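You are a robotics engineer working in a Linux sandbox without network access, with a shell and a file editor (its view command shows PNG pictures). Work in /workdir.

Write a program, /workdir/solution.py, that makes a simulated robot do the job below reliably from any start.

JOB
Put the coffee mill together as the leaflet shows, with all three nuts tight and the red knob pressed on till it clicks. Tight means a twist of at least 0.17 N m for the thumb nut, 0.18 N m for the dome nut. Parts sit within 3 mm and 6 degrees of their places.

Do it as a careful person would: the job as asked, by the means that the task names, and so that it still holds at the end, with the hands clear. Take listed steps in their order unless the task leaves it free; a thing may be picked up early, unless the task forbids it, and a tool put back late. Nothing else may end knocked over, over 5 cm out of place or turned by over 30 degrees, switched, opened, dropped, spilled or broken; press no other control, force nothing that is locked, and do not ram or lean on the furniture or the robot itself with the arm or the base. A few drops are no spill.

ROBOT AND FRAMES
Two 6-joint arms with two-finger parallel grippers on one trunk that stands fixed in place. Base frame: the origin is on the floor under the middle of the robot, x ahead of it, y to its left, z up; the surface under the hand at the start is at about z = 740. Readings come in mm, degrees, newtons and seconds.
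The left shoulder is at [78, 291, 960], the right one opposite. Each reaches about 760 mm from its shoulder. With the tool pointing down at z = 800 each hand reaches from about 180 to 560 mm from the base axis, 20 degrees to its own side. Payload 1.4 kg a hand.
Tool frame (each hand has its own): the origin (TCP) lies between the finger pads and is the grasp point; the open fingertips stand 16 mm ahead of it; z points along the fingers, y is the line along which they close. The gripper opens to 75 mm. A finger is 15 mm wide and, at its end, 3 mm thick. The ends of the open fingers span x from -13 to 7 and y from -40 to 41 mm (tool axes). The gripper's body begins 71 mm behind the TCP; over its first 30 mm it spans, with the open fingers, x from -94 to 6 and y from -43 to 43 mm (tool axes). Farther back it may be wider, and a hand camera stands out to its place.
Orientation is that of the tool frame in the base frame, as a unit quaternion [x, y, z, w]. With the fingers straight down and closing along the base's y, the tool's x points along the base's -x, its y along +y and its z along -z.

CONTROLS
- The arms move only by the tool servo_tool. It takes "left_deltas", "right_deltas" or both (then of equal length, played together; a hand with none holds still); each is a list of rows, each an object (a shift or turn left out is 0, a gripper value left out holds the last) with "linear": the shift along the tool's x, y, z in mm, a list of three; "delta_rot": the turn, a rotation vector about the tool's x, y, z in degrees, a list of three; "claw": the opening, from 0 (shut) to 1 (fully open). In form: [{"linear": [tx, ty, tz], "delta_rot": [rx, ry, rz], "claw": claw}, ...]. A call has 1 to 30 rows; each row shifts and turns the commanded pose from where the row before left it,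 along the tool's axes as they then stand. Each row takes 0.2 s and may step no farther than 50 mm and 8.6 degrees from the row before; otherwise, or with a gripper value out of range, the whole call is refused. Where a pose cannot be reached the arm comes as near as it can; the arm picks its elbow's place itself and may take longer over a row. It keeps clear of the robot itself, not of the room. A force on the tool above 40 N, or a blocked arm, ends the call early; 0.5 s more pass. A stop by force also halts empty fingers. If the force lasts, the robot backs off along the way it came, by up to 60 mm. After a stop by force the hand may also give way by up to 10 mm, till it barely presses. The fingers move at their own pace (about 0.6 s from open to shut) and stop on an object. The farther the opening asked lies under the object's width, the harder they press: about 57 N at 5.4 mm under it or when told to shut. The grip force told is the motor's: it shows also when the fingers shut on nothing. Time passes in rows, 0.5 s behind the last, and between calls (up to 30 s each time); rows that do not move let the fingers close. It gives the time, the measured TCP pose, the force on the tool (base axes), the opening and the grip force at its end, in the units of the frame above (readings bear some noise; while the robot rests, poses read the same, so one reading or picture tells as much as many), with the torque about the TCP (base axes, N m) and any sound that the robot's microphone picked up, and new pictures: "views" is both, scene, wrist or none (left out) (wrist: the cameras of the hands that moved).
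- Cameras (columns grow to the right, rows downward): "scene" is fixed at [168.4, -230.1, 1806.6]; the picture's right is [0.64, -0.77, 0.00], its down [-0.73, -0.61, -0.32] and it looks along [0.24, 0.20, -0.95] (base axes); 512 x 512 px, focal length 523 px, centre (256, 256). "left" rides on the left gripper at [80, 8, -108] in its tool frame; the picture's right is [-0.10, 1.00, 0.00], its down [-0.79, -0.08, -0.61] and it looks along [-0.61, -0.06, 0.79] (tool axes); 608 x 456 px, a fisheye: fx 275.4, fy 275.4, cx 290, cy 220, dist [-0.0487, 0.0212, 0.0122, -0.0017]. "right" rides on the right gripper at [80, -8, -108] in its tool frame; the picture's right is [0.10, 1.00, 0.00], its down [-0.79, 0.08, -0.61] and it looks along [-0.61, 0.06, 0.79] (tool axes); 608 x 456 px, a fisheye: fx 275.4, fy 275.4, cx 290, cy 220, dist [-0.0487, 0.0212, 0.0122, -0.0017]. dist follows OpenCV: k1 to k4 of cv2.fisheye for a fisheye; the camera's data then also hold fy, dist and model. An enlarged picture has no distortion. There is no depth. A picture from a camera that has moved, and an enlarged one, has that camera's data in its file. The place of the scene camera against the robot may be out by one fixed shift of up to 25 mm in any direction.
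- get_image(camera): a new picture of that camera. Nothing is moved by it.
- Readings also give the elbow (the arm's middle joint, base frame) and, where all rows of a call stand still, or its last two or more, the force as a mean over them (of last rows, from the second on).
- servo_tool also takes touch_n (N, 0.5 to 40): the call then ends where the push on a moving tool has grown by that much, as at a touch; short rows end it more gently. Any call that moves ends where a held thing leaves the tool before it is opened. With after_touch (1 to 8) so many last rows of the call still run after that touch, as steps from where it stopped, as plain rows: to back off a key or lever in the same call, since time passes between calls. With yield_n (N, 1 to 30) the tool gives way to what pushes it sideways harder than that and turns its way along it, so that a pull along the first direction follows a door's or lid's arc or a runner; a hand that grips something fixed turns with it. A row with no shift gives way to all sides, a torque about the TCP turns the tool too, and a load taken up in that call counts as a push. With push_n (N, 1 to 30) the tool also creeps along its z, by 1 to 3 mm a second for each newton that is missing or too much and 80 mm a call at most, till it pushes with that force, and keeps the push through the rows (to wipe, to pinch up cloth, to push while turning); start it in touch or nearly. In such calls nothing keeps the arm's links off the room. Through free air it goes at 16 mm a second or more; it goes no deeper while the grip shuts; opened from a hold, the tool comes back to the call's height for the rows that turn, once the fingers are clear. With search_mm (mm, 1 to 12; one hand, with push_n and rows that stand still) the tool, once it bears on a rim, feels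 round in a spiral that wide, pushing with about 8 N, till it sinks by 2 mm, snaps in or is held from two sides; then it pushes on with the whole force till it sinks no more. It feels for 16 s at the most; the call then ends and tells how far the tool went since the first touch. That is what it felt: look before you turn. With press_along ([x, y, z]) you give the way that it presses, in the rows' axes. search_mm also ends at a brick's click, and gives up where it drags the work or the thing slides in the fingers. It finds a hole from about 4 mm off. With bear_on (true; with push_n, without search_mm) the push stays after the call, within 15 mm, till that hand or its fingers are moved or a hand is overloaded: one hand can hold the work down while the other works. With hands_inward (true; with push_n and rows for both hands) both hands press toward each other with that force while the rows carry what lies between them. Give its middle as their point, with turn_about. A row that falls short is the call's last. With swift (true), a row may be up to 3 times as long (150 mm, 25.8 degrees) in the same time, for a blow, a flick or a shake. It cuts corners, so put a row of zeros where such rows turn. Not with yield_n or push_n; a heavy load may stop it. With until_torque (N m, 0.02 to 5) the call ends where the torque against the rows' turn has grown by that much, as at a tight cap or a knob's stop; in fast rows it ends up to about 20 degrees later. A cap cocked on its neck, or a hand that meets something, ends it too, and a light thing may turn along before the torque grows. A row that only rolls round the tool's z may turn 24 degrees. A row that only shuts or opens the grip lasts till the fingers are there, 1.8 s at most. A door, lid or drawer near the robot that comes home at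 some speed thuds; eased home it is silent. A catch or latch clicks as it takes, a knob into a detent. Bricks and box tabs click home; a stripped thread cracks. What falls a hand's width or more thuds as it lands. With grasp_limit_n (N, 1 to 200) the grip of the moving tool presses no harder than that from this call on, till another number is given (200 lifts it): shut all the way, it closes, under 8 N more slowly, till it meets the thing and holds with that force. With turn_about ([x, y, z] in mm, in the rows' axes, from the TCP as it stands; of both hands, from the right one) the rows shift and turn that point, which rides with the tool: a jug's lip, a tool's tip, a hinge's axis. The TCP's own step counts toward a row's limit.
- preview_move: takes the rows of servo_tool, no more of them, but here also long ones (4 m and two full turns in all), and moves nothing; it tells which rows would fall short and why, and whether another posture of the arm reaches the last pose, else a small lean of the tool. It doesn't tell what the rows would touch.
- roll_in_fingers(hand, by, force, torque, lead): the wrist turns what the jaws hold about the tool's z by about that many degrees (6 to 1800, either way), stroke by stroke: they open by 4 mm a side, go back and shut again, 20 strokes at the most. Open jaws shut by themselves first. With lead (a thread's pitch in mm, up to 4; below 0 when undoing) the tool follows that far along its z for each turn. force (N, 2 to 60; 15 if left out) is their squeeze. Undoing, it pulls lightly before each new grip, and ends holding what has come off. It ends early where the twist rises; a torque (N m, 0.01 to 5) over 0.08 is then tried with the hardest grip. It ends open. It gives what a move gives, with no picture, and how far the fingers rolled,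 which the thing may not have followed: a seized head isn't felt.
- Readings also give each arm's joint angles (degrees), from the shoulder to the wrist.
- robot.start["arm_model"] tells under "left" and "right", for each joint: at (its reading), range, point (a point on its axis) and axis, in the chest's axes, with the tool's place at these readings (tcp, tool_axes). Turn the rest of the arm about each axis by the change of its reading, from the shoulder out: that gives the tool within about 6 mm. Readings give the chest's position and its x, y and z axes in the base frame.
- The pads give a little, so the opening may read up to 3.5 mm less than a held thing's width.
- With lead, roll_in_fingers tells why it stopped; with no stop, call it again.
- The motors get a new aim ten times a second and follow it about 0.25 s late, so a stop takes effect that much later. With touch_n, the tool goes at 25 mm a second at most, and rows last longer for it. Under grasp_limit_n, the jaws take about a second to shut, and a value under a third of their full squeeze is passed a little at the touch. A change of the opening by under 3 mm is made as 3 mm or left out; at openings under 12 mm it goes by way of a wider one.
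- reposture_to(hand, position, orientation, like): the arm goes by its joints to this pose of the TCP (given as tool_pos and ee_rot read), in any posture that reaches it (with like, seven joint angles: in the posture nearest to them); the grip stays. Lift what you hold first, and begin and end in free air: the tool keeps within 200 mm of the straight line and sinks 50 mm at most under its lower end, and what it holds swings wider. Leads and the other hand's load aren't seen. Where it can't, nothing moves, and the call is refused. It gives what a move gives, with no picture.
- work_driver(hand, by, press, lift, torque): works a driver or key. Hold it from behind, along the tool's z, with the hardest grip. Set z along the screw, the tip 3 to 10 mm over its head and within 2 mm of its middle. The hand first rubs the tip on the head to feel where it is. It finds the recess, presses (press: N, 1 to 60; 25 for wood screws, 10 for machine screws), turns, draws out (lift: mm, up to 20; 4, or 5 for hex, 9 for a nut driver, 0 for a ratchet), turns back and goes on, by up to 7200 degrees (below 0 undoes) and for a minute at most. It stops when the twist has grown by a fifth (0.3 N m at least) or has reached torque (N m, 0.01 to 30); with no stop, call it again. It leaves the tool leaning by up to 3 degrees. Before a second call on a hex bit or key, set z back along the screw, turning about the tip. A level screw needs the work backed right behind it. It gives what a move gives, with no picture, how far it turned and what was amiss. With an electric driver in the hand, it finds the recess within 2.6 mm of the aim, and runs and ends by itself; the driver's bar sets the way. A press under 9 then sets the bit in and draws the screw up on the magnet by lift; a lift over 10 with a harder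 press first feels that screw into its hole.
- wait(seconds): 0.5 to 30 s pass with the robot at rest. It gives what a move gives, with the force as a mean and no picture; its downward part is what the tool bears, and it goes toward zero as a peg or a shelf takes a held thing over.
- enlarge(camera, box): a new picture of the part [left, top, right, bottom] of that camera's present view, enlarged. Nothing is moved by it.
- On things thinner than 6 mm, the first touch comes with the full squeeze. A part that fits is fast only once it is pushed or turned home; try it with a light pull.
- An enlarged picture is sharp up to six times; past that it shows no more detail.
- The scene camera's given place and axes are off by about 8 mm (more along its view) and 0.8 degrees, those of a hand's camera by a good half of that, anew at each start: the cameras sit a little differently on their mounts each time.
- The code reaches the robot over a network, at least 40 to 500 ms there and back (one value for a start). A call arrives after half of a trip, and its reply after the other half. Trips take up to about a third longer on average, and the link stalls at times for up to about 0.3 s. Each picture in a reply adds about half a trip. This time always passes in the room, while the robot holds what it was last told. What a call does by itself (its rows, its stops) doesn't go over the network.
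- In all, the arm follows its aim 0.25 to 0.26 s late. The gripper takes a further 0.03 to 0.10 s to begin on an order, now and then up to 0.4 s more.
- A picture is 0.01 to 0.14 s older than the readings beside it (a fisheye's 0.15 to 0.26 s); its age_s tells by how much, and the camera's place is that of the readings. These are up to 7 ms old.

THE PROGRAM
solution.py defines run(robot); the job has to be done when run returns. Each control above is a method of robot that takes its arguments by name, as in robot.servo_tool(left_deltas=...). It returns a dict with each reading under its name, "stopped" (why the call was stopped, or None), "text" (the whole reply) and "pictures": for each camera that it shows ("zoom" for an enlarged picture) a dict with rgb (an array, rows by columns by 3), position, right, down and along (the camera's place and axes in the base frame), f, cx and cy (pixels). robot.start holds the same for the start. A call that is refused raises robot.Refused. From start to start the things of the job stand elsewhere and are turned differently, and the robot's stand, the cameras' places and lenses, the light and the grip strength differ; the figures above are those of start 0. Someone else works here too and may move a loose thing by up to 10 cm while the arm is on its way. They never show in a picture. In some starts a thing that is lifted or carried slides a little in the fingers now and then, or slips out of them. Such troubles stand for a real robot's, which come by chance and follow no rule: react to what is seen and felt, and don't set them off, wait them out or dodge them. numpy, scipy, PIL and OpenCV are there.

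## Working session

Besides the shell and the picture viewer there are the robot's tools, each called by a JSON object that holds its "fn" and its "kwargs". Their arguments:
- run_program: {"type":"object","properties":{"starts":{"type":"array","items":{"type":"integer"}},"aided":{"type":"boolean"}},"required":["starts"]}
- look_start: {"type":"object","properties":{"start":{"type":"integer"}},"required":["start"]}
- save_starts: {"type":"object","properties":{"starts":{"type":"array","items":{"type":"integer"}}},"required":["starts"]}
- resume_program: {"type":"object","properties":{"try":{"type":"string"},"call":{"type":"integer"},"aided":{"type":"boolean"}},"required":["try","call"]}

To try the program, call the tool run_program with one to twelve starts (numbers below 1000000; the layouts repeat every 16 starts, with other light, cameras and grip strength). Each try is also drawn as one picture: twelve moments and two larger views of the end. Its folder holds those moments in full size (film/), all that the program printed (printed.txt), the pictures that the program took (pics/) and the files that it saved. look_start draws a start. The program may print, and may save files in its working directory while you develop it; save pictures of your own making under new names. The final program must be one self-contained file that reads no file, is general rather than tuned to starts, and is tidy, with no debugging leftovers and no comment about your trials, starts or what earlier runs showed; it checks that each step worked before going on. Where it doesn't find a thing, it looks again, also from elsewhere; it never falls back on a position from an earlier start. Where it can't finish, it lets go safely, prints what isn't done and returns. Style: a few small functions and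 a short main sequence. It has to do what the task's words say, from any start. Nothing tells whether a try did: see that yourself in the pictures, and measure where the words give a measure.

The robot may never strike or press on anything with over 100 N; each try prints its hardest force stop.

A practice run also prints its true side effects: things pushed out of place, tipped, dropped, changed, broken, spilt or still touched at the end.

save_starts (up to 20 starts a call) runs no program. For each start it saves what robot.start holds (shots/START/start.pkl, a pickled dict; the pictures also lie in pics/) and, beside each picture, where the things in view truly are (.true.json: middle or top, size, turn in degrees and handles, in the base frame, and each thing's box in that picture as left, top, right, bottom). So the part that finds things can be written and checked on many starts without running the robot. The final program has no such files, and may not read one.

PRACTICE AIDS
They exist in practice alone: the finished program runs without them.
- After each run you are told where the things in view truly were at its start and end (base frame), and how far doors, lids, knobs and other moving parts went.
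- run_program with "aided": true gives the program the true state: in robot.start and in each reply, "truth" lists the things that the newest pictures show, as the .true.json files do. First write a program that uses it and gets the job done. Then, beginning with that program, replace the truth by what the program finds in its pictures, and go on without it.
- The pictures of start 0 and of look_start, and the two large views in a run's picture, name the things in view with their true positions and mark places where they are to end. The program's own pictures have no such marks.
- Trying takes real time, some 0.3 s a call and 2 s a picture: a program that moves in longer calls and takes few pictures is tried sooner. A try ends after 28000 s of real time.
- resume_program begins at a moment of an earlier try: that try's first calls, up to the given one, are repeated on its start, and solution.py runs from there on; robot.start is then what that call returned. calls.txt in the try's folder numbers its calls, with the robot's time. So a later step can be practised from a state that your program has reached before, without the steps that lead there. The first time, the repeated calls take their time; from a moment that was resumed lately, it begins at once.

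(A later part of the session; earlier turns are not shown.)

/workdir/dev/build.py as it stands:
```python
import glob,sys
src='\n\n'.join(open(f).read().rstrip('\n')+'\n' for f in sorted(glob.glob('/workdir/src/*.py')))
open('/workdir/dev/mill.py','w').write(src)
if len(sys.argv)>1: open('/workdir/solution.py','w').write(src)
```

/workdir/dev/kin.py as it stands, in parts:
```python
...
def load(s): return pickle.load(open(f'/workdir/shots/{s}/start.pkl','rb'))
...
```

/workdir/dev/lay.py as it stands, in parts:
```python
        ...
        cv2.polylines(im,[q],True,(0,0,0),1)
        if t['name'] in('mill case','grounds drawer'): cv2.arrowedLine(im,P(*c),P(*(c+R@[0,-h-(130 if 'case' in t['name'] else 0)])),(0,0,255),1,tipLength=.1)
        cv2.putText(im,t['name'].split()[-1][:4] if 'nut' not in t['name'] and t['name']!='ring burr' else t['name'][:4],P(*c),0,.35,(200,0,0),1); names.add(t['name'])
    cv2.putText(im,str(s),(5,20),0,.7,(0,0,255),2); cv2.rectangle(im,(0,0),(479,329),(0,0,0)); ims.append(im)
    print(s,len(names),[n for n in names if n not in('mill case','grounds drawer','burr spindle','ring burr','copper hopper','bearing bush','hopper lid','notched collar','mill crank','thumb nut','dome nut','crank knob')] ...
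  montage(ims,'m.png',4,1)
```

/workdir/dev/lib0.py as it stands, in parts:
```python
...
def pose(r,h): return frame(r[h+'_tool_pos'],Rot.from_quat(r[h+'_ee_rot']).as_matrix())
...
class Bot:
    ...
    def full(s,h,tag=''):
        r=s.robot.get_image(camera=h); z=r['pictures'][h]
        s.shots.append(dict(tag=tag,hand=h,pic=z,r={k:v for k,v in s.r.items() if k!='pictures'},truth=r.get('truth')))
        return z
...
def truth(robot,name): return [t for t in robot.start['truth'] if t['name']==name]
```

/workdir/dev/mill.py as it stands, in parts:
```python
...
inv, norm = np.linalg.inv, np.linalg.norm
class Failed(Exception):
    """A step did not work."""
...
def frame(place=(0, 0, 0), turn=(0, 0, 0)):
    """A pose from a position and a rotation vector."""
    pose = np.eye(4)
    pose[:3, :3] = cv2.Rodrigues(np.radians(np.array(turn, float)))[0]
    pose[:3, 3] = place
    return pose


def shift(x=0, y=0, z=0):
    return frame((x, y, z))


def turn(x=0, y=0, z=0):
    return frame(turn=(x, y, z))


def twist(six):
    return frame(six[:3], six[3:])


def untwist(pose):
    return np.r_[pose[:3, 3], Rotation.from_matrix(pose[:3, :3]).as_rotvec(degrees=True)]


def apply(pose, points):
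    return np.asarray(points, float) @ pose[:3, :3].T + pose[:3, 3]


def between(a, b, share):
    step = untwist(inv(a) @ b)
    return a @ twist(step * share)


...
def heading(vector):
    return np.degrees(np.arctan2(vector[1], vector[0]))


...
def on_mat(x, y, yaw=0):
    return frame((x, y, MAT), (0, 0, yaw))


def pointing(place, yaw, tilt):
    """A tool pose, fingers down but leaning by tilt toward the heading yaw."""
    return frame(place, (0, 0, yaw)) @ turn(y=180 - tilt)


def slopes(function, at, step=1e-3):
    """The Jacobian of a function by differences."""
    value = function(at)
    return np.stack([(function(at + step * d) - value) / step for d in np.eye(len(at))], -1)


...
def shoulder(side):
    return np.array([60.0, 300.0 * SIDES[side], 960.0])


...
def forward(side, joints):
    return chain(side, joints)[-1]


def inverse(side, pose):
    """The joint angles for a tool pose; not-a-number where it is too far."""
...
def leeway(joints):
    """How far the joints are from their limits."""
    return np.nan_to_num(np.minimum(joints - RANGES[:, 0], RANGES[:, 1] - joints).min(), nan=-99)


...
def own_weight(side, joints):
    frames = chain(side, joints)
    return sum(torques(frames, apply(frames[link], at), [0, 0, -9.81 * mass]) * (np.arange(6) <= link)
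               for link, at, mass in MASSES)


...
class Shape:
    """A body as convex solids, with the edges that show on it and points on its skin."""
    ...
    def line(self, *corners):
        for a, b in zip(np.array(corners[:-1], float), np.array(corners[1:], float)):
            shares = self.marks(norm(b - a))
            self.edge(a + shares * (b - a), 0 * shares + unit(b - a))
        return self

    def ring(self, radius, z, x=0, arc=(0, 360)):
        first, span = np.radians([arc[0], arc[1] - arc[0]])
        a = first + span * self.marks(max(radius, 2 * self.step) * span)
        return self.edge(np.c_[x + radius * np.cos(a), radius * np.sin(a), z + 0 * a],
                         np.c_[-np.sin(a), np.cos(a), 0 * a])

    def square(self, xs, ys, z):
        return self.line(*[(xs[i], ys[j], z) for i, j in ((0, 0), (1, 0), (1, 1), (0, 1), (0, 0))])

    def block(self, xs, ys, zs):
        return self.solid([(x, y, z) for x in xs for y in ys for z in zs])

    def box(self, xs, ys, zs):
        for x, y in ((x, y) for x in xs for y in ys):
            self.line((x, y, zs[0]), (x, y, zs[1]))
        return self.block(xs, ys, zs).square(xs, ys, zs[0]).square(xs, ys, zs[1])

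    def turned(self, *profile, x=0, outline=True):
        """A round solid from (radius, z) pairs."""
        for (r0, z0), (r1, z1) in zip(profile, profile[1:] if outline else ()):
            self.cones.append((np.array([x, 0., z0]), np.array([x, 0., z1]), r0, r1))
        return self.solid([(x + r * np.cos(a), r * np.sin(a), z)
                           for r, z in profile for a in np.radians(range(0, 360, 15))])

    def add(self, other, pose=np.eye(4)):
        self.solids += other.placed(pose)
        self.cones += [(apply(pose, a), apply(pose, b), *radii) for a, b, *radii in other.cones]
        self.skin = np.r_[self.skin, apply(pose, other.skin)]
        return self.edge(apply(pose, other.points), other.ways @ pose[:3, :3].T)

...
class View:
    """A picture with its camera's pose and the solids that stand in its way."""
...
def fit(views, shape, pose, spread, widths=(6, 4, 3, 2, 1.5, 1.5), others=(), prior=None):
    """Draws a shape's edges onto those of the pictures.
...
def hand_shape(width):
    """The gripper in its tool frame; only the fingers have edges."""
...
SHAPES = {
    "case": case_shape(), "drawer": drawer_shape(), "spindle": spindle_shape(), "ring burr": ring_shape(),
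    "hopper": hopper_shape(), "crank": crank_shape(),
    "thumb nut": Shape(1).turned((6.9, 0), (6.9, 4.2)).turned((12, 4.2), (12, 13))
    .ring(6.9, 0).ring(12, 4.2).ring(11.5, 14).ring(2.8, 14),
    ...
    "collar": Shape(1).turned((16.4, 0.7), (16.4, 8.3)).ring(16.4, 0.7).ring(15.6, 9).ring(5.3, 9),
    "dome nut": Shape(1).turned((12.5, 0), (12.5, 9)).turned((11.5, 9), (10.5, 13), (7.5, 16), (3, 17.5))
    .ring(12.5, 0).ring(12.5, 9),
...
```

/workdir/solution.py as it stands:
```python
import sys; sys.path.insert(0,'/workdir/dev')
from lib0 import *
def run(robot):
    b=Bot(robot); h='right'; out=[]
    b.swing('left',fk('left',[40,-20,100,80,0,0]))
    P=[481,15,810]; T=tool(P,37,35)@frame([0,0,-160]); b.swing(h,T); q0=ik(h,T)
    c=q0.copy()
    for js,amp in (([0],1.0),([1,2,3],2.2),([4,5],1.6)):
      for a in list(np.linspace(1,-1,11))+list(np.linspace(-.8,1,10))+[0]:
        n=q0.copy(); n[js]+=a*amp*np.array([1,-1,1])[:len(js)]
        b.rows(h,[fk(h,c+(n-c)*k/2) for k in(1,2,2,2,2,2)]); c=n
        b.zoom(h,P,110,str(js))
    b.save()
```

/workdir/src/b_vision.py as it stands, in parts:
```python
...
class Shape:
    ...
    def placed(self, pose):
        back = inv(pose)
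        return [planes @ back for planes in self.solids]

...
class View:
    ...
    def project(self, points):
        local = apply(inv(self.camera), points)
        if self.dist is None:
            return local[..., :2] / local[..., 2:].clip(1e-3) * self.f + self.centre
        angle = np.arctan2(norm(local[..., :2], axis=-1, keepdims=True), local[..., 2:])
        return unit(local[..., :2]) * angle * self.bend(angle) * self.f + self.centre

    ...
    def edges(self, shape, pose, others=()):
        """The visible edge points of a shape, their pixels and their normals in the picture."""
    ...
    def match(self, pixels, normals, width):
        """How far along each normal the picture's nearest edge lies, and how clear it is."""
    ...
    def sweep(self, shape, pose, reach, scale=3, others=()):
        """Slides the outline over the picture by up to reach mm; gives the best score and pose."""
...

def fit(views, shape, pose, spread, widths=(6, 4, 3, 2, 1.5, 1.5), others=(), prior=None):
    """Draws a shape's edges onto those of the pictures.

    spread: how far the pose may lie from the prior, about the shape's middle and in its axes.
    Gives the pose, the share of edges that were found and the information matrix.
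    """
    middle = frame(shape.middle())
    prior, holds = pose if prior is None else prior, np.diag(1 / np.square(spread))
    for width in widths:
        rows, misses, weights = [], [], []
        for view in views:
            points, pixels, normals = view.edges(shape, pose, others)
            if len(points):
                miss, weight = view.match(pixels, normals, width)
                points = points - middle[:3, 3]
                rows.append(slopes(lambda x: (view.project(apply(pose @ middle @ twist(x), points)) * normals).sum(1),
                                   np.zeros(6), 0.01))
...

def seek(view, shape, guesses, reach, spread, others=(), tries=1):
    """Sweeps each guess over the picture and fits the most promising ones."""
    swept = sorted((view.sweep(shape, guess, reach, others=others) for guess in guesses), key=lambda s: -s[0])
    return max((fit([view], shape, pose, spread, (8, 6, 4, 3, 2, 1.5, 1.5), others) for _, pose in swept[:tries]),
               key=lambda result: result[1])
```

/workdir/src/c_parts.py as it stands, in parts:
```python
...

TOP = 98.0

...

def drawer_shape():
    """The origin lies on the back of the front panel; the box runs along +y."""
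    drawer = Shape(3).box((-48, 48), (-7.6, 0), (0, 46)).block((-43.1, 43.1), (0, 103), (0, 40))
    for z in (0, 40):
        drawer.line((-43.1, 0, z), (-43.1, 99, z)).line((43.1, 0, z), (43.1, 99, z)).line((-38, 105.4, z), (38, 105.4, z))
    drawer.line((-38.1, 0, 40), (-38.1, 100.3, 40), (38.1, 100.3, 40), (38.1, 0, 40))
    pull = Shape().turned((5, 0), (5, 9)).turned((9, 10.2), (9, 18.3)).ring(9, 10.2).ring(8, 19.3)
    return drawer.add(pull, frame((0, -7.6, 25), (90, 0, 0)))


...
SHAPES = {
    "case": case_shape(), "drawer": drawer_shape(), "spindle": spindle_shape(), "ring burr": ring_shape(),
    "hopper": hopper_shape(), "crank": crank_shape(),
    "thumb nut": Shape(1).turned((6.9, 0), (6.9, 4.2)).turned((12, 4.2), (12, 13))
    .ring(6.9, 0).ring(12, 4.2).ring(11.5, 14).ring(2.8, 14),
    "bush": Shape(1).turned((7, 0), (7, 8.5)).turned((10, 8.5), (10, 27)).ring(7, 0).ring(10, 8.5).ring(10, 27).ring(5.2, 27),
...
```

```bash
cd /workdir/src; python - <<'E'
s=open('c_parts.py').read()
a=s.index('TOP = 98.0'); b=s.index('def drawer_shape')
s=s[:a]+'''TOP = 100.0


def case_shape():
    """The drawer's opening faces -y."""
    case = Shape(4).block((-70, 70), (-70, 70), (0, 11)).square((-70, 70), (-70, 70), 11)
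    case.box((-62, 62), (-62, 62), (11.1, 88.5)).box((-66.8, 66.8), (-66.8, 66.8), (88.5, TOP))
    case.line((-44.2, -62, 11.1), (-44.2, -62, 53.8), (44.2, -62, 53.8), (44.2, -62, 11.1))
    half = Shape(2).ring(39.8, TOP, arc=(0, 180)).ring(21.7, TOP, arc=(18, 162))
    half.line((22, -5.45, TOP), (26.8, -5.45, TOP), (26.8, 5.45, TOP), (22, 5.45, TOP))
    half.add(Shape(2).turned((2.45, TOP), (2.45, 111)), shift(48, 48))
    return case.add(half).add(half, turn(z=180))


'''+s[b:]
open('c_parts.py','w').write(s)
E
cd ../dev; python build.py; cp t.py calfit.py; cat > t.py <<'E'
from mill import *
import pickle, lib0
F=pickle.load(open('casefits2.pkl','rb')); S=SHAPES['case']; out={}
for s in F:
    L=pickle.load(open(f'../runs/006_start{s}/log.pkl','rb')); cm={r['clock']:c for hh,c,r in L['log']}
    for sh,(M,qual,T) in zip(L['shots'],F[s]):
        p=sh['pic']; h=sh['hand']; C=np.eye(4); C[:3]=np.array([p['right'],p['down'],p['along'],p['position']]).T; C=twist(untwist(C))
        Tt=lib0.pose(sh['r'],h); v=View(p,C)
        M,q,H=fit([v],S,M,[20,20,20,5,5,5],(6,4,3,2,1.5,1.5))
        j=inverse(h,Tt); out.setdefault((s,h),[]).append(dict(q=j,off=inverse(h,cm[sh['r']['clock']])-j,M=inv(C)@M,H=H,qual=q,T=T,X=inv(Tt)@C))
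pickle.dump(out,open('cal.pkl','wb'))
E
python t.py; python calfit.py
```

```text
0 left 22 [0.37 0.32 0.35 0.17 0.14 0.06]
   off [ 0.62  0.53 -0.45 -1.84 -2.07  2.25] flex [-0.    0.04  0.11 -0.    0.31  0.  ] play [0.21 0.09 0.05 0.01 0.1  0.05] 
   base [-7.77  2.85  0.64  0.4  -1.03  0.  ] cam [ 1.55 -0.91 -5.82  0.14 -0.04 -0.12]
0 right 22 [0.38 0.29 0.27 0.15 0.12 0.07]
   off [-0.18  0.21 -0.03 -0.92  1.64  0.08] flex [ 0.    0.05 -0.    0.29  0.44  0.  ] play [0.14 0.04 0.03 0.02 0.11 0.09] 
   base [-3.3  -3.71 -0.94 -0.31 -1.06 -0.  ] cam [ 3.03 -2.94 -1.93  0.1  -0.14 -0.19]
1 left 21 [0.39 0.47 0.16 0.12 0.13 0.09]
   off [ 0.56 -0.03  0.87  1.39 -1.19 -0.61] flex [ 0.    0.07  0.02  0.35  0.59 -0.  ] play [0.14 0.05 0.01 0.03 0.08 0.06] 
   base [ 7.69 -0.32 -2.54  0.2  -1.34  0.  ] cam [ 0.42 -1.04  2.85  0.29 -0.38 -0.29]
1 right 22 [0.79 0.82 0.41 0.15 0.14 0.23]
   off [ 0.56 -0.02 -0.7  -0.62 -0.98 -2.91] flex [-0.    0.06  0.06  0.17  0.58 -0.  ] play [ 0.01  0.03 -0.01  0.04 -0.02  0.04] 
   base [-3.64 -2.01 -2.69  0.1  -0.88  0.  ] cam [-1.95 -1.49 -3.31 -0.08  0.16  0.25]
8 left 20 [0.38 0.35 0.21 0.11 0.14 0.09]
   off [ 0.48  0.64 -0.66  1.65  0.07 -3.05] flex [0.   0.04 0.05 0.33 0.8  0.  ] play [0.2  0.06 0.01 0.03 0.14 0.07] 
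   base [ 1.62 -4.6  -2.9  -0.   -1.15  0.  ] cam [-2.07  4.88 -3.94  0.23 -0.08  0.07]
8 right 22 [0.45 0.4  0.48 0.18 0.2  0.08]
   off [-0.13  0.54  0.35  1.66  2.61 -4.31] flex [ 0.    0.06  0.    0.45  0.88 -0.  ] play [0.17 0.06 0.03 0.04 0.13 0.08] 
   base [ 9.65 -9.12 -2.94 -0.22 -1.42 -0.  ] cam [-1.14  0.37  1.41  0.02  0.12  0.22]
0 left 22 [0.37 0.31 0.32 0.16 0.14 0.06]
   off [ 0.63  1.04 -0.94 -1.64 -2.09  2.25] flex [ 0.    0.02  0.12 -0.12  0.29 -0.  ] play [0.2  0.09 0.06 0.02 0.1  0.05] 
   base [-6.65  1.96 -0.45  0.43 -1.01  0.  ] cam [ 1.6  -1.51 -4.74  0.15 -0.03 -0.12] 
   links [-0.65  0.09 -0.05  0.43  0.09  0.37 -0.18  0.09 -0.21 -0.54  0.09  1.38 -0.54  0.11  1.59]
0 right 22 [0.37 0.29 0.28 0.15 0.12 0.07]
   off [-0.19  0.34 -0.23 -0.92  1.66  0.09] flex [-0.    0.04  0.02  0.25  0.4   0.  ] play [0.14 0.04 0.03 0.02 0.1  0.09] 
   base [-2.64 -3.13 -0.33 -0.33 -1.05 -0.  ] cam [ 3.08 -2.61 -2.12  0.11 -0.14 -0.19] 
   links [-1.08  0.08 -0.04  0.12  0.08 -0.03  0.16  0.08 -0.12 -0.05  0.08 -0.51 -0.05 -0.23  0.05]
1 left 21 [0.43 0.39 0.11 0.12 0.13 0.09]
   off [ 0.58 -0.23 -0.12  1.64 -1.17 -0.63] flex [-0.    0.09  0.19  0.31  0.66  0.  ] play [0.14 0.04 0.   0.04 0.08 0.06] 
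   base [ 6.41 -0.53 -2.26  0.18 -1.36  0.  ] cam [ 0.59 -0.56  2.02  0.27 -0.4  -0.31] 
   links [ 0.95  0.08 -0.34 -0.02  0.08 -0.76 -1.65  0.08  0.01  0.84  0.08 -0.24  0.84 -0.22 -1.09]
1 right 22 [0.75 0.71 0.37 0.13 0.12 0.24]
   off [ 0.56  0.5  -1.38 -0.77 -1.05 -2.85] flex [-0.    0.03  0.18 -0.19  0.71 -0.  ] play [-0.02  0.   -0.02  0.03 -0.   -0.  ] 
   base [-0.54  0.13 -1.23  0.13 -0.8   0.  ] cam [-1.8  -0.67 -3.31 -0.09  0.14  0.23] 
   links [-2.65  0.51 -0.17  0.41  0.51 -0.81 -1.76  0.51 -0.29 -0.26  0.51  0.78 -0.26 -0.71  1.24]
8 left 20 [0.36 0.35 0.2  0.11 0.14 0.09]
   off [ 0.49  0.71 -0.62  1.58  0.06 -3.06] flex [ 0.    0.04  0.05  0.27  0.77 -0.  ] play [0.2  0.06 0.01 0.03 0.14 0.07] 
   base [ 1.6  -4.11 -2.58  0.01 -1.13  0.  ] cam [-2.15  3.64 -2.24  0.24 -0.08  0.07] 
   links [-0.14 -0.06 -0.37  0.29 -0.06  0.2  -0.23 -0.06  0.46 -0.18 -0.06  0.4  -0.18  0.14  2.25]
8 right 22 [0.48 0.35 0.36 0.18 0.19 0.08]
   off [-0.14  0.58 -0.49  1.83  2.58 -4.29] flex [0.   0.06 0.12 0.37 1.05 0.  ] play [0.17 0.07 0.02 0.03 0.13 0.07] 
   base [ 8.71 -7.77 -3.13 -0.21 -1.39 -0.  ] cam [-1.32  0.53  1.38  0.02  0.15  0.24] 
   links [ 1.22 -0.16 -0.47  0.23 -0.16 -0.45 -2.19 -0.16  0.    0.05 -0.16  0.87  0.05  0.8  -0.43]
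```

```bash
cd /workdir
cd src; python - <<'E'
s=open('b_vision.py').read()
s=s.replace('''def fit(views, shape, pose, spread, widths''','''def within(shifts, turns, axes=np.eye(4)):
    """The information matrix of a pose that is known to so many mm and degrees along these axes."""
    both = np.kron(np.eye(2), axes[:3, :3])
    return both @ np.diag(np.r_[np.ones(3) * shifts, np.ones(3) * turns] ** -2.0) @ both.T


def fit(views, shape, pose, holds, widths''')
s=s.replace("    spread: how far the pose may lie from the prior, about the shape's middle and in its axes.","    holds: how well the prior is known, about the shape's middle and in its axes.")
s=s.replace('''    middle = frame(shape.middle())
    prior, holds = pose if prior is None else prior, np.diag(1 / np.square(spread))
''','''    middle, prior = frame(shape.middle()), pose if prior is None else prior
''')
s=s.replace("def seek(view, shape, guesses, reach, spread, others=(), tries=1):","def seek(view, shape, guesses, reach, holds, others=(), tries=1, scale=3):").replace("view.sweep(shape, guess, reach, others=others)","view.sweep(shape, guess, reach, scale, others)").replace("fit([view], shape, pose, spread,","fit([view], shape, pose, holds,")
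open('b_vision.py','w').write(s)
E
cat > d_arm.py <<'E'
# ---------------------------------------------------------------- one arm

# An arm's errors: joint offsets, give per N m, play, the place of its base and that of its camera.
USUAL_ERRORS = np.r_[np.zeros(6), 0, 0.055, 0.03, 0.28, 0.6, 0, 0.17, 0.06, 0.03, 0.03, 0.11, 0.07,
                     0, 0, -2, 0, -1.15, 0, np.zeros(6)]
ERROR_SPREAD = np.r_[0.8, 1, 1, 2, 2, 3, 0.001, 0.03, 0.06, 0.2, 0.3, 0.001, np.full(6, 0.035),
                     4, 4, 2, 0.35, 0.35, 0.1, 3, 3, 4, 0.35, 0.35, 0.35]
FRICTION = np.array([0.3, 1.15, 0.9, 0.85, 0.7, 0.6])
SUBSETS = [np.flatnonzero([n >> joint & 1 for joint in range(6)]) for n in range(1, 64)]
OPEN = 75.0


def camera_pose(picture):
    axes = np.array([picture["right"], picture["down"], picture["along"]]).T
    return frame(picture["position"], Rotation.from_matrix(axes).as_rotvec(degrees=True))


class Arm:
    """Moves a soft arm by its joints, against their friction, and tells where it truly is."""

    def __init__(self, robot, side):
        self.robot, self.side, self.errors = robot, side, USUAL_ERRORS.copy()
        self.joints = self.order = inverse(side, self.reading(robot.start))
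        self.flank, self.drag = np.zeros(6), np.array([-FRICTION, FRICTION])
        self.width, self.load, self.grip = OPEN, None, None
        self.lens = robot.start["pictures"][side]
        self.mount = inv(self.reading(robot.start)) @ camera_pose(self.lens)
        self.fingers = inv(self.mount)
        self.find_fingers()

    def find_fingers(self):
        """Measures where the fingers sit before the camera."""
        view, hand = View(self.lens, self.mount), hand_shape(OPEN)
        guesses = [frame(self.mount[:3, 2] * depth) for depth in range(-12, 13, 2)]
        pose, found, _ = seek(view, hand, guesses, 10, within(5, 0.3), tries=4, scale=1)
        if found > 0.5:
            self.fingers = inv(self.mount) @ pose

    def reading(self, reply):
        rotation = Rotation.from_quat(reply[self.side + "_ee_rot"])
        return frame(reply[self.side + "_tool_pos"], rotation.as_rotvec(degrees=True))

    def camera(self, joints=None, flank=None, errors=None):
        joints, flank = self.joints if joints is None else joints, self.flank if flank is None else flank
        offset, give, play, base, mount = (self.errors if errors is None else errors).reshape(5, 6)
        true = joints + offset + give * own_weight(self.side, joints) - play * flank
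        root = frame(shoulder(self.side))
        return root @ twist(base) @ inv(root) @ forward(self.side, true) @ self.mount @ twist(mount)

    def hand(self, joints=None, flank=None):
        return self.camera(joints, flank) @ self.fingers

    def solve(self, goal):
        """The joint readings at which the hand truly is at the goal."""
        aim = goal @ inv(self.hand()) @ forward(self.side, self.joints)
        for _ in range(3):
            joints = inverse(self.side, aim)
            if np.isnan(joints).any():
                break
            aim = aim @ inv(self.hand(joints, np.zeros(6))) @ goal
        return inverse(self.side, aim)

    def track(self, joints):
        play = USUAL_ERRORS[12:18]
        self.flank, self.joints = (self.flank + (joints - self.joints) / play).clip(-1, 1), joints

    def note(self, reply):
        self.track(inverse(self.side, self.reading(reply)))
        self.width, self.reply = reply[self.side + "_grip_width"], reply

    def send(self, orders, width=None, **options):
        """Plays commanded joint angles as rows."""
        rows = []
        for order in orders:
            first, whole = self.order, untwist(inv(forward(self.side, self.order)) @ forward(self.side, order))
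            count = int(max(norm(whole[:3]) / 45, norm(whole[3:]) / 8)) + 1
            for k in range(1, count + 1):
                last, self.order = self.order, first + (order - first) * k / count
                step = untwist(inv(forward(self.side, last)) @ forward(self.side, self.order))
                rows.append({"linear": step[:3].tolist(), "delta_rot": step[3:].tolist()})
        if width is not None:
            rows[0]["claw"] = float(np.clip(width / OPEN, 0, 1))
        for k in range(0, len(rows), 30):
            reply = self.robot.servo_tool(**{self.side + "_deltas": rows[k:k + 30]}, **options)
            self.note(reply)
            if reply["stopped"] or any("out of reach" in key for key in reply):
                self.order = self.joints
                raise Failed(f"the {self.side} arm was held up: {reply['stopped'] or 'out of reach'}")

    def follow(self, path, **options):
        """Leads the joints along a path, ahead of it by their friction."""
        orders, last, lead = [], self.joints, self.order - self.joints
        if min(leeway(joints) for joints in path) < 0:
            raise Failed(f"the {self.side} arm can't reach there")
        for joints in path:
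            lead = (lead + 8 * (joints - last)).clip(*self.drag * 0.9)
            orders.append(joints + lead)
            last = joints
        self.send(orders + orders[-1:], **options)

    def straight(self, goal, start=None, step=12):
        """The joint path of a straight line."""
        start = self.hand() if start is None else start
        way = untwist(inv(start) @ goal)
        count = int(max(norm(way[:3]) / step, norm(way[3:]) / 6)) + 1
        return [self.solve(between(start, goal, k / count)) for k in range(1, count + 1)]

    def nudge(self, goal, point=(0, 0, 0), weights=(1, 1, 0.5, 0.8, 0.8, 0.8)):
        """One pulse toward the goal, by the few joints that help most; point: what has to be exact."""
        point, now = frame(point), self.hand()

        def way(pose):
            return (untwist(pose @ inv(now)) * [0, 0, 0, 1, 1, 1]
                    + np.r_[(pose @ point - now @ point)[:3, 3], 0, 0, 0]) * weights

        rates, wanted = slopes(lambda joints: way(self.hand(joints)), self.joints), way(goal)
        options = []
        for subset in SUBSETS:
            step = np.zeros(6)
            step[subset] = np.linalg.lstsq(rates[:, subset], wanted, rcond=None)[0]
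            scatter = (0.09 * FRICTION ** 0.5 * (step != 0) + 0.15 * abs(step)) * norm(rates, axis=0)
            options.append((norm(wanted - rates @ step) ** 2 + norm(scatter) ** 2, tuple(step)))
        step, before = np.array(min(options)[1]), self.joints
        way_of, up = np.sign(step), (step > 0).astype(int)
        step += (way_of - self.flank) * abs(way_of) * self.errors[12:18]
        rest = self.drag.mean(0)
        pulse = before + step + np.where(way_of, 1.1 * self.drag[up, range(6)], rest)
        self.send([pulse, pulse, before + step + rest])
        short = (before + step - self.joints) * abs(way_of)
        stuck = way_of * (abs(self.joints - before) < 0.05)
        self.drag[up, range(6)] += (0.4 * short + 0.03 * stuck).clip(-0.2, 0.2)
        self.drag = self.drag.clip([-2.2 * FRICTION, 0.2 * FRICTION], [-0.2 * FRICTION, 2.2 * FRICTION])

    def settle(self, goal, tolerance=0.8):
        for _ in range(12):
            miss = untwist(inv(self.hand()) @ goal)
            if norm(miss[:3]) < tolerance and norm(miss[3:]) < max(tolerance, 0.6):
                break
            self.nudge(goal, weights=(1, 1, 1, 1, 1, 1))

    def rest(self):
        """Takes the lead off the joints, so that they stop creeping."""
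        self.send([self.joints + self.drag.mean(0)])

    def jaws(self, width, **options):
        self.send([self.joints + self.drag.mean(0)] * 3, width, **options)

    def look(self, place=None, radius=0):
        """A picture from the hand's camera: all of it, or enlarged to so many mm round a place."""
        camera = self.camera()
        if place is None:
            picture = self.robot.get_image(camera=self.side)["pictures"][self.side]
        else:
            middle = View(self.lens, camera).project(np.array(place, float)).clip(50, (558, 406))
            half = np.clip(self.lens["f"] * np.arctan2(radius, norm(place - camera[:3, 3])), 50, 170)
            box = np.r_[middle - half, middle + half].clip(0, (608, 456, 608, 456))
            picture = self.robot.enlarge(camera=self.side, box=[int(edge) for edge in box])["pictures"]["zoom"]
        view = View(picture, camera, hand_shape(self.width).placed(self.hand()))
        view.arm, view.joints, view.flank = self, self.joints, self.flank
        return view


def swing(start, goal, step=4.0):
    """The joint path that turns all joints evenly."""
    count = int(abs(goal - start).max() / step) + 1
    return [start + (goal - start) * k / count for k in range(1, count + 1)]
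E
cat > e_calibration.py <<'E'
# ---------------------------------------------------------------- calibration on the case

CASE = SHAPES["case"]
FREE = within(25, 6)


class Calibration:
    """A Kalman filter over both arms' errors and the case's place on the mat."""

    def __init__(self, arms, case):
        self.arms = arms
        self.state = np.r_[USUAL_ERRORS, USUAL_ERRORS, case[:2, 3], heading(case[:3, 0])]
        self.spread = np.diag(np.r_[ERROR_SPREAD, ERROR_SPREAD, 40, 40, 15] ** 2.0)
        self.publish()

    def publish(self):
        for k, arm in enumerate(self.arms):
            arm.errors = self.state[30 * k:30 * k + 30]
        self.case = on_mat(*self.state[60:])

    def case_moved(self, case):
        self.state[60:] = [*case[:2, 3], heading(case[:3, 0])]
        self.spread[60:], self.spread[:, 60:] = 0, 0
        self.spread[60:, 60:] = np.diag([40.0, 40, 15]) ** 2
        self.publish()

    def camera(self, view):
        return view.arm.camera(view.joints, view.flank)

    def learn(self, view, case, information):
        """Takes in a sighting of the case; gives where it is seen by the corrected camera."""
        middle, seen = frame(CASE.middle()), inv(view.camera) @ case
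        used = np.r_[np.arange(30) + 30 * self.arms.index(view.arm), 60, 61, 62]

        def miss(x):
            camera = view.arm.camera(view.joints, view.flank, x[:30]) @ twist(x[33:])
            return untwist(inv(camera @ seen @ middle) @ on_mat(*x[30:33]) @ middle)

        state = self.state
        for _ in range(2):
            x = np.r_[state[used], np.zeros(6)]
            rates, rows = slopes(miss, x), np.zeros((6, 63))
            rows[:, used] = rates[:, :33]
            noise = inv(information) + rates[:, 33:] @ inv(within(0.5, 0.17)) @ rates[:, 33:].T
            surprise = miss(x) + rows @ (self.state - state)
            expected = rows @ self.spread @ rows.T + noise
            expected += noise * max(0, surprise @ inv(expected) @ surprise / 15 - 1)
            gain = self.spread @ rows.T @ inv(expected)
            state = self.state - gain @ surprise
        self.state, self.spread = state, self.spread - gain @ rows @ self.spread
        self.publish()
        correction = self.camera(view) @ inv(view.camera)
        view.camera, view.screens = self.camera(view), [planes @ inv(correction) for planes in view.screens]
        return view.camera @ seen
E
cd ../dev; cat > dev.py <<'E'
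"""development harness: counts calls, logs views, saves states"""
import sys,os,pickle,time,subprocess
sys.path.insert(0,'/workdir/dev')
subprocess.run([sys.executable,'/workdir/dev/build.py'])
import mill
from mill import *
np.set_printoptions(precision=2,suppress=True,linewidth=220)
class Proxy:
    def __init__(s,robot): s.robot=robot; s.start=robot.start; s.n=0; s.Refused=robot.Refused; s.truth={}; s.see(robot.start)
    def see(s,r):
        for t in r.get('truth') or []: s.truth.setdefault(t['name'],{})[0 if t['name']!='thumb nut' else tuple(t['centre'])]=t
    def __getattr__(s,k):
        if k.startswith('__') or k=='robot': raise AttributeError(k)
        def f(**kw):
            r=getattr(s.robot,k)(**kw); s.n+=1; s.see(r); s.last=r; return r
        return f
    def __getstate__(s): return dict(n=s.n,truth=s.truth,start=None)
    def __setstate__(s,d): s.__dict__.update(d)
def _vstate(s):
    d=dict(s.__dict__); d['rgb']=cv2.imencode('.png',d['rgb'])[1]; d.pop('image'); d['grains']={}; return d
def _vset(s,d):
    s.__dict__.update(d); s.rgb=cv2.imdecode(d['rgb'],1); s.image=cv2.GaussianBlur(np.log(s.rgb.astype(np.float32)+20),(0,0),1.0)
View.__getstate__=_vstate; View.__setstate__=_vset
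def save(name,obj): pickle.dump(obj,open(name+'.pkl','wb'))
def load(path): return pickle.load(open(path,'rb'))
def draw(v,shape,T,others=(),im=None):
    if im is None: im=(255*(v.rgb[:,:,::-1]/255.)**.7).astype(np.uint8).copy()
    P,u,n=v.edges(shape,T,others)
    if len(u):
        e,w=v.match(u,n,2)
        for p,ee,ww in zip(u,e,w): cv2.circle(im,tuple((p*16).astype(int)),12,(0,255,0) if abs(ee)<1.5 and ww>.3 else(255,0,255),-1,cv2.LINE_AA,4)
    return im
def plain(v): return (255*(v.rgb[::-1,::-1,::-1]/255.)**.7).astype(np.uint8).copy()
NAMES={'case':'mill case','drawer':'grounds drawer','spindle':'burr spindle','ring burr':'ring burr','hopper':'copper hopper','bush':'bearing bush','lid':'hopper lid','collar':'notched collar','crank':'mill crank','thumb nut':'thumb nut','dome nut':'dome nut','knob':'crank knob'}
def true_pose(name,t): return on_mat(*t['centre'][:2],t['yaw'])@shift(*{'drawer':(0,-39),'crank':(-41,0)}.get(name,(0,0)))
E
cat > t.py <<'E'
from dev import *
import types
for s in range(16):
    r=types.SimpleNamespace(start=load(f'../shots/{s}/start.pkl')); t=time.time()
    print(s,*[untwist(a.mount@a.fingers) for a in (Arm(r,'left'),Arm(r,'right'))],round(time.time()-t,1),r.start['left_tool_pos'],r.start['right_tool_pos'])
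a=Arm(r,'right')
for yaw in(-5,35,70):
  for z in(1000,1040,1080):
    for tilt in(0,10): print(yaw,z,tilt,max([d for d in range(100,500,10) if leeway(a.solve(pointing(np.r_[shoulder('right')[:2]+d*np.array([np.cos(np.radians(yaw)),np.sin(np.radians(yaw))]),z],yaw,tilt)))>4]+[0]),end='; ')
  break
E
python t.py
```

```text
0 [-4.7  -2.28 -0.92 -0.03 -0.04  0.01] [-3.24 -3.07 -1.92 -0.06 -0.02  0.04] 0.2 [288.0, 167.0, 1001.5] [267.1, -455.6, 998.9]
1 [ 0.85 -0.38 -6.17 -0.06 -0.03  0.03] [-2.07  2.15 -0.32  0.07 -0.01 -0.04] 0.2 [317.3, 236.2, 1002.6] [264.2, -69.5, 1002.3]
2 [ 3.27  1.88 -4.87  0.03  0.   -0.01] [ 3.48 -1.48 -9.44 -0.02 -0.06  0.02] 0.2 [290.6, 163.1, 1029.1] [262.3, -76.6, 1001.6]
3 [-0.22 -1.08 -9.25 -0.01  0.01  0.  ] [ 2.89  4.19 -5.69  0.06 -0.02 -0.04] 0.2 [265.8, 68.7, 1001.9] [294.6, -261.2, 1002.5]
4 [-0.17  1.46  0.35 -0.08  0.03  0.04] [-4.79 -1.99 -0.11 -0.09 -0.02  0.05] 0.2 [255.6, 91.4, 1003.1] [305.3, -131.8, 1003.1]
5 [ 3.78  0.43 -7.57 -0.11 -0.01  0.06] [ 5.71 -7.47 -4.15  0.06 -0.   -0.03] 0.2 [272.7, 21.9, 1003.1] [318.4, -278.8, 1001.2]
6 [ 2.13  2.76  0.69  0.03  0.   -0.02] [-3.17  4.66 -6.72 -0.04 -0.01  0.02] 0.2 [261.9, 81.1, 1003.2] [303.7, -137.0, 1003.2]
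7 [ 8.46 -2.2  -5.85  0.04 -0.01 -0.01] [ 7.1  -1.64 -6.51  0.07  0.01 -0.05] 0.2 [288.5, 164.1, 1001.6] [305.0, -139.1, 1003.0]
8 [ 1.81  2.65  3.93  0.05 -0.   -0.03] [ 1.02  1.04 -3.75  0.07 -0.03 -0.04] 0.2 [263.8, 60.7, 1004.2] [233.5, -487.4, 1001.3]
9 [-0.33  1.9  -3.71  0.02  0.02 -0.02] [ 4.5   3.36 -3.72 -0.02 -0.01  0.01] 0.2 [292.4, 156.9, 1002.4] [278.1, -439.6, 999.5]
10 [ 3.24  6.62 -5.43  0.01 -0.03 -0.01] [-0.01  1.2  -6.5  -0.07 -0.04  0.04] 0.2 [289.7, 170.8, 1001.0] [264.3, -76.1, 1001.6]
11 [ 2.65 -1.96 -1.89  0.04 -0.01 -0.02] [ 1.17 -0.94 -2.89 -0.03 -0.03  0.02] 0.2 [267.4, 58.1, 1004.1] [325.9, -225.6, 1002.3]
12 [ 4.02  1.55 -2.84 -0.01 -0.01  0.01] [ 4.9  -2.54 -2.98  0.05 -0.01 -0.03] 0.2 [258.9, 91.8, 1003.5] [300.8, -153.9, 1005.6]
13 [ 3.8  -0.26 -2.26  0.08  0.02 -0.04] [ 3.52 -3.87 -2.14 -0.06 -0.04  0.04] 0.2 [300.9, 149.8, 1004.7] [286.6, -430.2, 1001.0]
14 [ 0.35 -2.99 -0.46  0.06 -0.02 -0.03] [ 0.36 -2.15 -7.01 -0.03 -0.05  0.02] 0.2 [307.7, 131.7, 1002.7] [267.9, -455.3, 1025.1]
15 [ 0.69 -2.18  3.4   0.01  0.01 -0.01] [-0.17 -1.02 -8.88 -0.08 -0.02  0.05] 0.2 [282.4, 178.2, 1001.2] [303.6, -140.4, 1001.3]
-5 1000 0 330; -5 1000 10 420; -5 1040 0 0; -5 1040 10 360; -5 1080 0 0; -5 1080 10 0; 
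```

```bash
cd /workdir/src; cat > f_survey.py <<'E'
# ---------------------------------------------------------------- surveying the bench

def lookout(arm, inward, distance):
    """A high pose over the bench, turned toward the middle by so many degrees."""
    yaw = -SIDES[arm.side] * inward
    place = apply(frame(shoulder(arm.side), (0, 0, yaw)), (distance, 0, 80))
    return inverse(arm.side, pointing(place, yaw, 10))


def bearing(arm, place):
    return heading(place[:2] - shoulder(arm.side)[:2])


def park(arm):
    arm.follow(swing(arm.joints, lookout(arm, -20, 240)))


def overview(arm):
    views = []
    for inward, distance in ((0, 330), (35, 330), (70, 330), (40, 200)):
        arm.follow(swing(arm.joints, lookout(arm, inward, distance)))
        arm.rest()
        views.append(arm.look())
    return views


def spot_case(views):
    """Searches wide pictures for the case; a quarter turn is left open."""
    guesses = [on_mat(x, y, yaw) for x in (300, 430, 560) for y in (-170, 0, 170) for yaw in range(0, 90, 10)]
    return max((seek(view, CASE, guesses, 85, within(15, 3), tries=6, scale=2) for view in views),
               key=lambda result: result[1])[0]


def see_case(view, guess, others=()):
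    """Fits the case near a rough guess."""
    middle = frame(apply(guess, CASE.middle()))
    guesses = [middle @ frame(turn=view.camera[:3, 2] * roll) @ inv(middle) @ guess for roll in (-5, -2.5, 0, 2.5, 5)]
    pose = seek(view, CASE, guesses, 45, FREE, others, tries=2, scale=4)[0]
    return fit([view], CASE, pose, FREE, (3, 2, 1.5, 1.5), others)


def case_views(arm, calibration):
    """Looks at the case from all round, as far as the arm reaches."""
    sightings = []
    for aside, tilt in ((0, 35), (0, 52), (-40, 40), (-45, 22), (-85, 22), (0, 15), (45, 22), (85, 22), (40, 40)):
        middle = apply(calibration.case, (0, 0, 65))
        pose = pointing(middle, bearing(arm, middle) + aside, tilt) @ shift(z=-190)
        if leeway(arm.solve(pose)) > 4:
            arm.follow(swing(arm.joints, arm.solve(pose)))
            arm.rest()
            view = arm.look(middle, 135)
            case, found, information = see_case(view, calibration.case)
            if found > 0.5:
                sightings.append((view, calibration.learn(view, case, information)))
    return sightings


def calibrate(arms):
    """Finds the case, the way it faces and the arms' errors."""
    views, sightings = [], []
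    for arm in arms:
        views += overview(arm)
        park(arm)
    calibration = Calibration(arms, spot_case(views[1::4]))
    for arm in arms:
        sightings += case_views(arm, calibration)
        park(arm)
    fits = {yaw: [fit([view], CASE, case @ turn(z=yaw), FREE, (3, 2, 1.5, 1.5)) for view, case in sightings]
            for yaw in (0, 90, 180, 270)}
    scores = {yaw: sum(found for _, found, _ in fits[yaw]) for yaw in fits}
    yaw = max(scores, key=scores.get)
    if len(sightings) < 4:
        raise Failed("the case was not found")
    calibration = Calibration(arms, calibration.case @ turn(z=yaw))
    for (view, _), (case, _, information) in zip(sightings, fits[yaw]):
        calibration.learn(view, case, information)
    for view in views:
        calibration.correct(view)
    return calibration, views, sightings, scores
E
python - <<'E'
s=open('e_calibration.py').read()
s=s.replace('''    def camera(self, view):
        return view.arm.camera(view.joints, view.flank)
''','''    def correct(self, view):
        """Puts an earlier picture's camera where it is now known to have been."""
        camera = view.arm.camera(view.joints, view.flank)
        view.screens, view.camera = [planes @ view.camera @ inv(camera) for planes in view.screens], camera
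''')
s=s.replace('''        correction = self.camera(view) @ inv(view.camera)
        view.camera, view.screens = self.camera(view), [planes @ inv(correction) for planes in view.screens]
''','''        self.correct(view)
''')
open('e_calibration.py','w').write(s)
E
cat > /workdir/solution.py <<'E'
import sys; sys.path.insert(0,'/workdir/dev')
from dev import *
def run(robot):
    robot=Proxy(robot); arms=[Arm(robot,s) for s in SIDES]
    for a in arms: park(a)
    c,views,sightings,scores=calibrate(arms)
    print('case',c.state[60:],len(sightings),{k:round(v,2) for k,v in scores.items()},robot.n)
    save('cal',(c,views,sightings))
    for a in arms: print(a.errors.reshape(5,6)[[0,3,4]].ravel())
    print(np.array([untwist(inv(c.case)@fit([v],CASE,c.case,FREE)[0]) for v,_ in sightings]).std(0))
E
```

```text
(no output)
```

{"fn": "run_program", "kwargs": {"starts": [0,12,14]}}

```text
start 0: the program ran to its end; ended at 108 s after 66 calls; force stops 0; side effects: none; picture: runs/013_start0/film.png
truly, at the start (base frame, mm): mill case middle [481.0, 15.0, 796.0], turned -86.0 degrees; grounds drawer middle [298.0, 193.0, 763.0], turned -95.0 degrees; burr spindle middle [571.0, -260.0, 797.0], turned 163.0 degrees; ring burr middle [537.0, 178.0, 751.0], turned 45.0 degrees; copper hopper middle [438.0, 191.0, 763.0], turned -91.0 degrees; bearing bush middle [335.0, 89.0, 754.0], turned 27.0 degrees; hopper lid middle [579.0, 283.0, 747.0], turned -160.0 degrees; notched collar middle [433.0, -254.0, 744.0], turned 5.0 degrees; mill crank middle [297.0, -73.0, 753.0], turned -125.0 degrees; thumb nut middle [298.0, -164.0, 747.0], turned -45.0 degrees; thumb nut middle [371.0, -33.0, 747.0], turned 15.0 degrees; dome nut middle [448.0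, -181.0, 749.0], turned -124.0 degrees; crank knob middle [369.0, -235.0, 753.0], turned 91.0 degrees; seal stand middle [379.0, -760.0, 749.0], turned 90.0 degrees; dark bar middle [302.0, 485.0, 748.0], turned -90.0 degrees; dark bar middle [252.0, 485.0, 748.0], turned -90.0 degrees
truly, at the end (base frame, mm): mill case middle [481.0, 15.0, 796.0], turned -86.0 degrees; grounds drawer middle [298.0, 193.0, 763.0], turned -95.0 degrees; burr spindle middle [571.0, -260.0, 797.0], turned 163.0 degrees; ring burr middle [537.0, 178.0, 751.0], turned 45.0 degrees; copper hopper middle [438.0, 191.0, 763.0], turned -91.0 degrees; bearing bush middle [335.0, 89.0, 754.0], turned 27.0 degrees; hopper lid middle [579.0, 283.0, 747.0], turned -160.0 degrees; notched collar middle [433.0, -254.0, 744.0], turned 5.0 degrees; mill crank middle [297.0, -73.0, 753.0], turned -125.0 degrees; thumb nut middle [298.0, -164.0, 747.0], turned -45.0 degrees; thumb nut middle [371.0, -33.0, 747.0], turned 15.0 degrees; dome nut middle [448.0, -181.0, 749.0], turned -124.0 degrees; crank knob middle [369.0, -235.0, 753.0], turned 91.0 degrees; dark bar middle [302.0, 485.0, 748.0], turned -90.0 degrees; dark bar middle [252.0, 485.0, 748.0], turned -90.0 degrees; linen tray middle [485.0, 480.0, 763.0], turned -90.0 degrees
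case [489.76  11.16  93.22] 12 {0: np.float64(9.24), 90: np.float64(10.07), 180: np.float64(9.3), 270: np.float64(10.05)} 66
[ 0.06  1.18  0.09 -2.35 -1.34  1.33 -1.89  0.14 -1.03 -1.07 -0.48  0.    4.46 -1.46 -1.65 -0.42  0.16 -0.04]
[-0.98  0.1  -0.12 -0.66  1.56  0.16  1.89 -0.14 -2.73 -0.03 -1.17 -0.02  2.91 -1.92 -2.19  0.19 -0.02 -0.13]
[1.78 1.26 3.35 0.35 0.47 0.27]

start 12: the program ran to its end; ended at 118 s after 69 calls; force stops 0; side effects: none; picture: runs/013_start12/film.png
truly, at the start (base frame, mm): mill case middle [494.0, -24.0, 796.0], turned 101.0 degrees; grounds drawer middle [365.0, 191.0, 763.0], turned -84.0 degrees; burr spindle middle [270.0, -146.0, 797.0], turned 61.0 degrees; ring burr middle [320.0, -23.0, 751.0], turned -126.0 degrees; copper hopper middle [516.0, 192.0, 763.0], turned -91.0 degrees; bearing bush middle [538.0, -283.0, 754.0], turned -39.0 degrees; hopper lid middle [652.0, 253.0, 747.0], turned 31.0 degrees; notched collar middle [328.0, -298.0, 744.0], turned -168.0 degrees; mill crank middle [413.0, -358.0, 753.0], turned -125.0 degrees; thumb nut middle [378.0, -189.0, 747.0], turned 154.0 degrees; thumb nut middle [513.0, -238.0, 747.0], turned 99.0 degrees; dome nut middle [248.0, -79.0, 749.0], turned -143.0 degrees; crank knob middle [456.0, -264.0, 753.0], turned -173.0 degrees; spindle rest middle [535.0, -178.0, 750.0], turned 90.0 degrees; dark bar middle [252.0, 435.0, 748.0], turned -90.0 degrees; dark bar middle [302.0, 435.0, 748.0], turned -90.0 degrees
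truly, at the end (base frame, mm): mill case middle [494.0, -24.0, 796.0], turned 101.0 degrees; grounds drawer middle [365.0, 191.0, 763.0], turned -84.0 degrees; burr spindle middle [270.0, -146.0, 797.0], turned 61.0 degrees; ring burr middle [320.0, -23.0, 751.0], turned -126.0 degrees; copper hopper middle [516.0, 192.0, 763.0], turned -91.0 degrees; bearing bush middle [538.0, -283.0, 754.0], turned -39.0 degrees; hopper lid middle [652.0, 253.0, 747.0], turned 31.0 degrees; notched collar middle [328.0, -298.0, 744.0], turned -168.0 degrees; mill crank middle [413.0, -358.0, 753.0], turned -125.0 degrees; thumb nut middle [378.0, -189.0, 747.0], turned 154.0 degrees; thumb nut middle [513.0, -238.0, 747.0], turned 99.0 degrees; dome nut middle [248.0, -79.0, 749.0], turned -143.0 degrees; crank knob middle [456.0, -264.0, 753.0], turned -173.0 degrees; dark bar middle [302.0, 435.0, 748.0], turned -90.0 degrees; dark bar middle [252.0, 435.0, 748.0], turned -90.0 degrees; linen tray middle [485.0, 430.0, 763.0], turned -90.0 degrees
case [479.13 -26.11 100.52] 13 {0: np.float64(10.44), 90: np.float64(11.32), 180: np.float64(10.43), 270: np.float64(11.05)} 69
[-0.86  0.19 -0.28  2.97  1.29  3.67 -2.86  0.77 -1.98 -0.09 -0.84 -0.01 -0.94  3.55  3.49  0.45 -0.04 -0.06]
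[-0.32  0.37  0.19  4.26  0.57  3.26  2.86 -0.78 -2.26  0.05 -1.02 -0.    2.8   2.25  4.57 -0.12 -0.1  -0.23]
[2.65 1.5  2.85 0.41 0.87 0.58]

start 14: the program ran to its end; ended at 125 s after 72 calls; force stops 0; side effects: none; picture: runs/013_start14/film.png
truly, at the start (base frame, mm): mill case middle [375.0, 30.0, 796.0], turned 161.0 degrees; grounds drawer middle [267.0, 231.0, 763.0], turned -113.0 degrees; burr spindle middle [243.0, -154.0, 797.0], turned -36.0 degrees; ring burr middle [493.0, 201.0, 751.0], turned 179.0 degrees; copper hopper middle [405.0, 244.0, 763.0], turned -97.0 degrees; bearing bush middle [496.0, 62.0, 754.0], turned -177.0 degrees; hopper lid middle [607.0, 291.0, 747.0], turned -99.0 degrees; notched collar middle [497.0, -25.0, 744.0], turned 176.0 degrees; mill crank middle [195.0, 15.0, 753.0], turned 81.0 degrees; thumb nut middle [304.0, -247.0, 747.0], turned 82.0 degrees; thumb nut middle [385.0, -250.0, 747.0], turned -13.0 degrees; dome nut middle [595.0, -269.0, 749.0], turned -135.0 degrees; crank knob middle [496.0, -234.0, 753.0], turned -116.0 degrees; coffee mill leaflet middle [649.0, 19.0, 873.0], turned -89.0 degrees; spindle rest middle [485.0, -128.0, 750.0], turned 90.0 degrees; seal stand middle [329.0, -760.0, 749.0], turned 90.0 degrees
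truly, at the end (base frame, mm): mill case middle [375.0, 30.0, 796.0], turned 161.0 degrees; grounds drawer middle [267.0, 231.0, 763.0], turned -113.0 degrees; burr spindle middle [243.0, -154.0, 797.0], turned -36.0 degrees; ring burr middle [493.0, 201.0, 751.0], turned 179.0 degrees; copper hopper middle [405.0, 244.0, 763.0], turned -97.0 degrees; bearing bush middle [496.0, 62.0, 754.0], turned -177.0 degrees; hopper lid middle [607.0, 291.0, 747.0], turned -99.0 degrees; notched collar middle [497.0, -25.0, 744.0], turned 176.0 degrees; mill crank middle [195.0, 15.0, 753.0], turned 81.0 degrees; thumb nut middle [304.0, -247.0, 747.0], turned 82.0 degrees; thumb nut middle [385.0, -250.0, 747.0], turned -13.0 degrees; dome nut middle [595.0, -269.0, 749.0], turned -135.0 degrees; crank knob middle [496.0, -234.0, 753.0], turned -116.0 degrees; dark bar middle [252.0, 485.0, 748.0], turned -90.0 degrees; dark bar middle [202.0, 485.0, 748.0], turned -90.0 degrees; linen tray middle [435.0, 480.0, 763.0], turned -90.0 degrees
case [382.01  30.04 160.61] 14 {0: np.float64(11.57), 90: np.float64(12.36), 180: np.float64(11.2), 270: np.float64(12.16)} 72
[-0.32  0.36 -0.23 -2.17  0.89 -1.57 -2.16 -0.51 -1.26 -0.29 -0.91 -0.01  2.31  2.67 -1.47  0.21  0.26  0.15]
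[-0.46 -0.15  0.07 -0.65 -0.23 -3.42  2.16  0.51 -2.51 -0.03 -0.89 -0.01  1.67 -0.17  3.91  0.6   0.03  0.02]
[2.5  1.42 1.74 1.   0.72 0.29]
```

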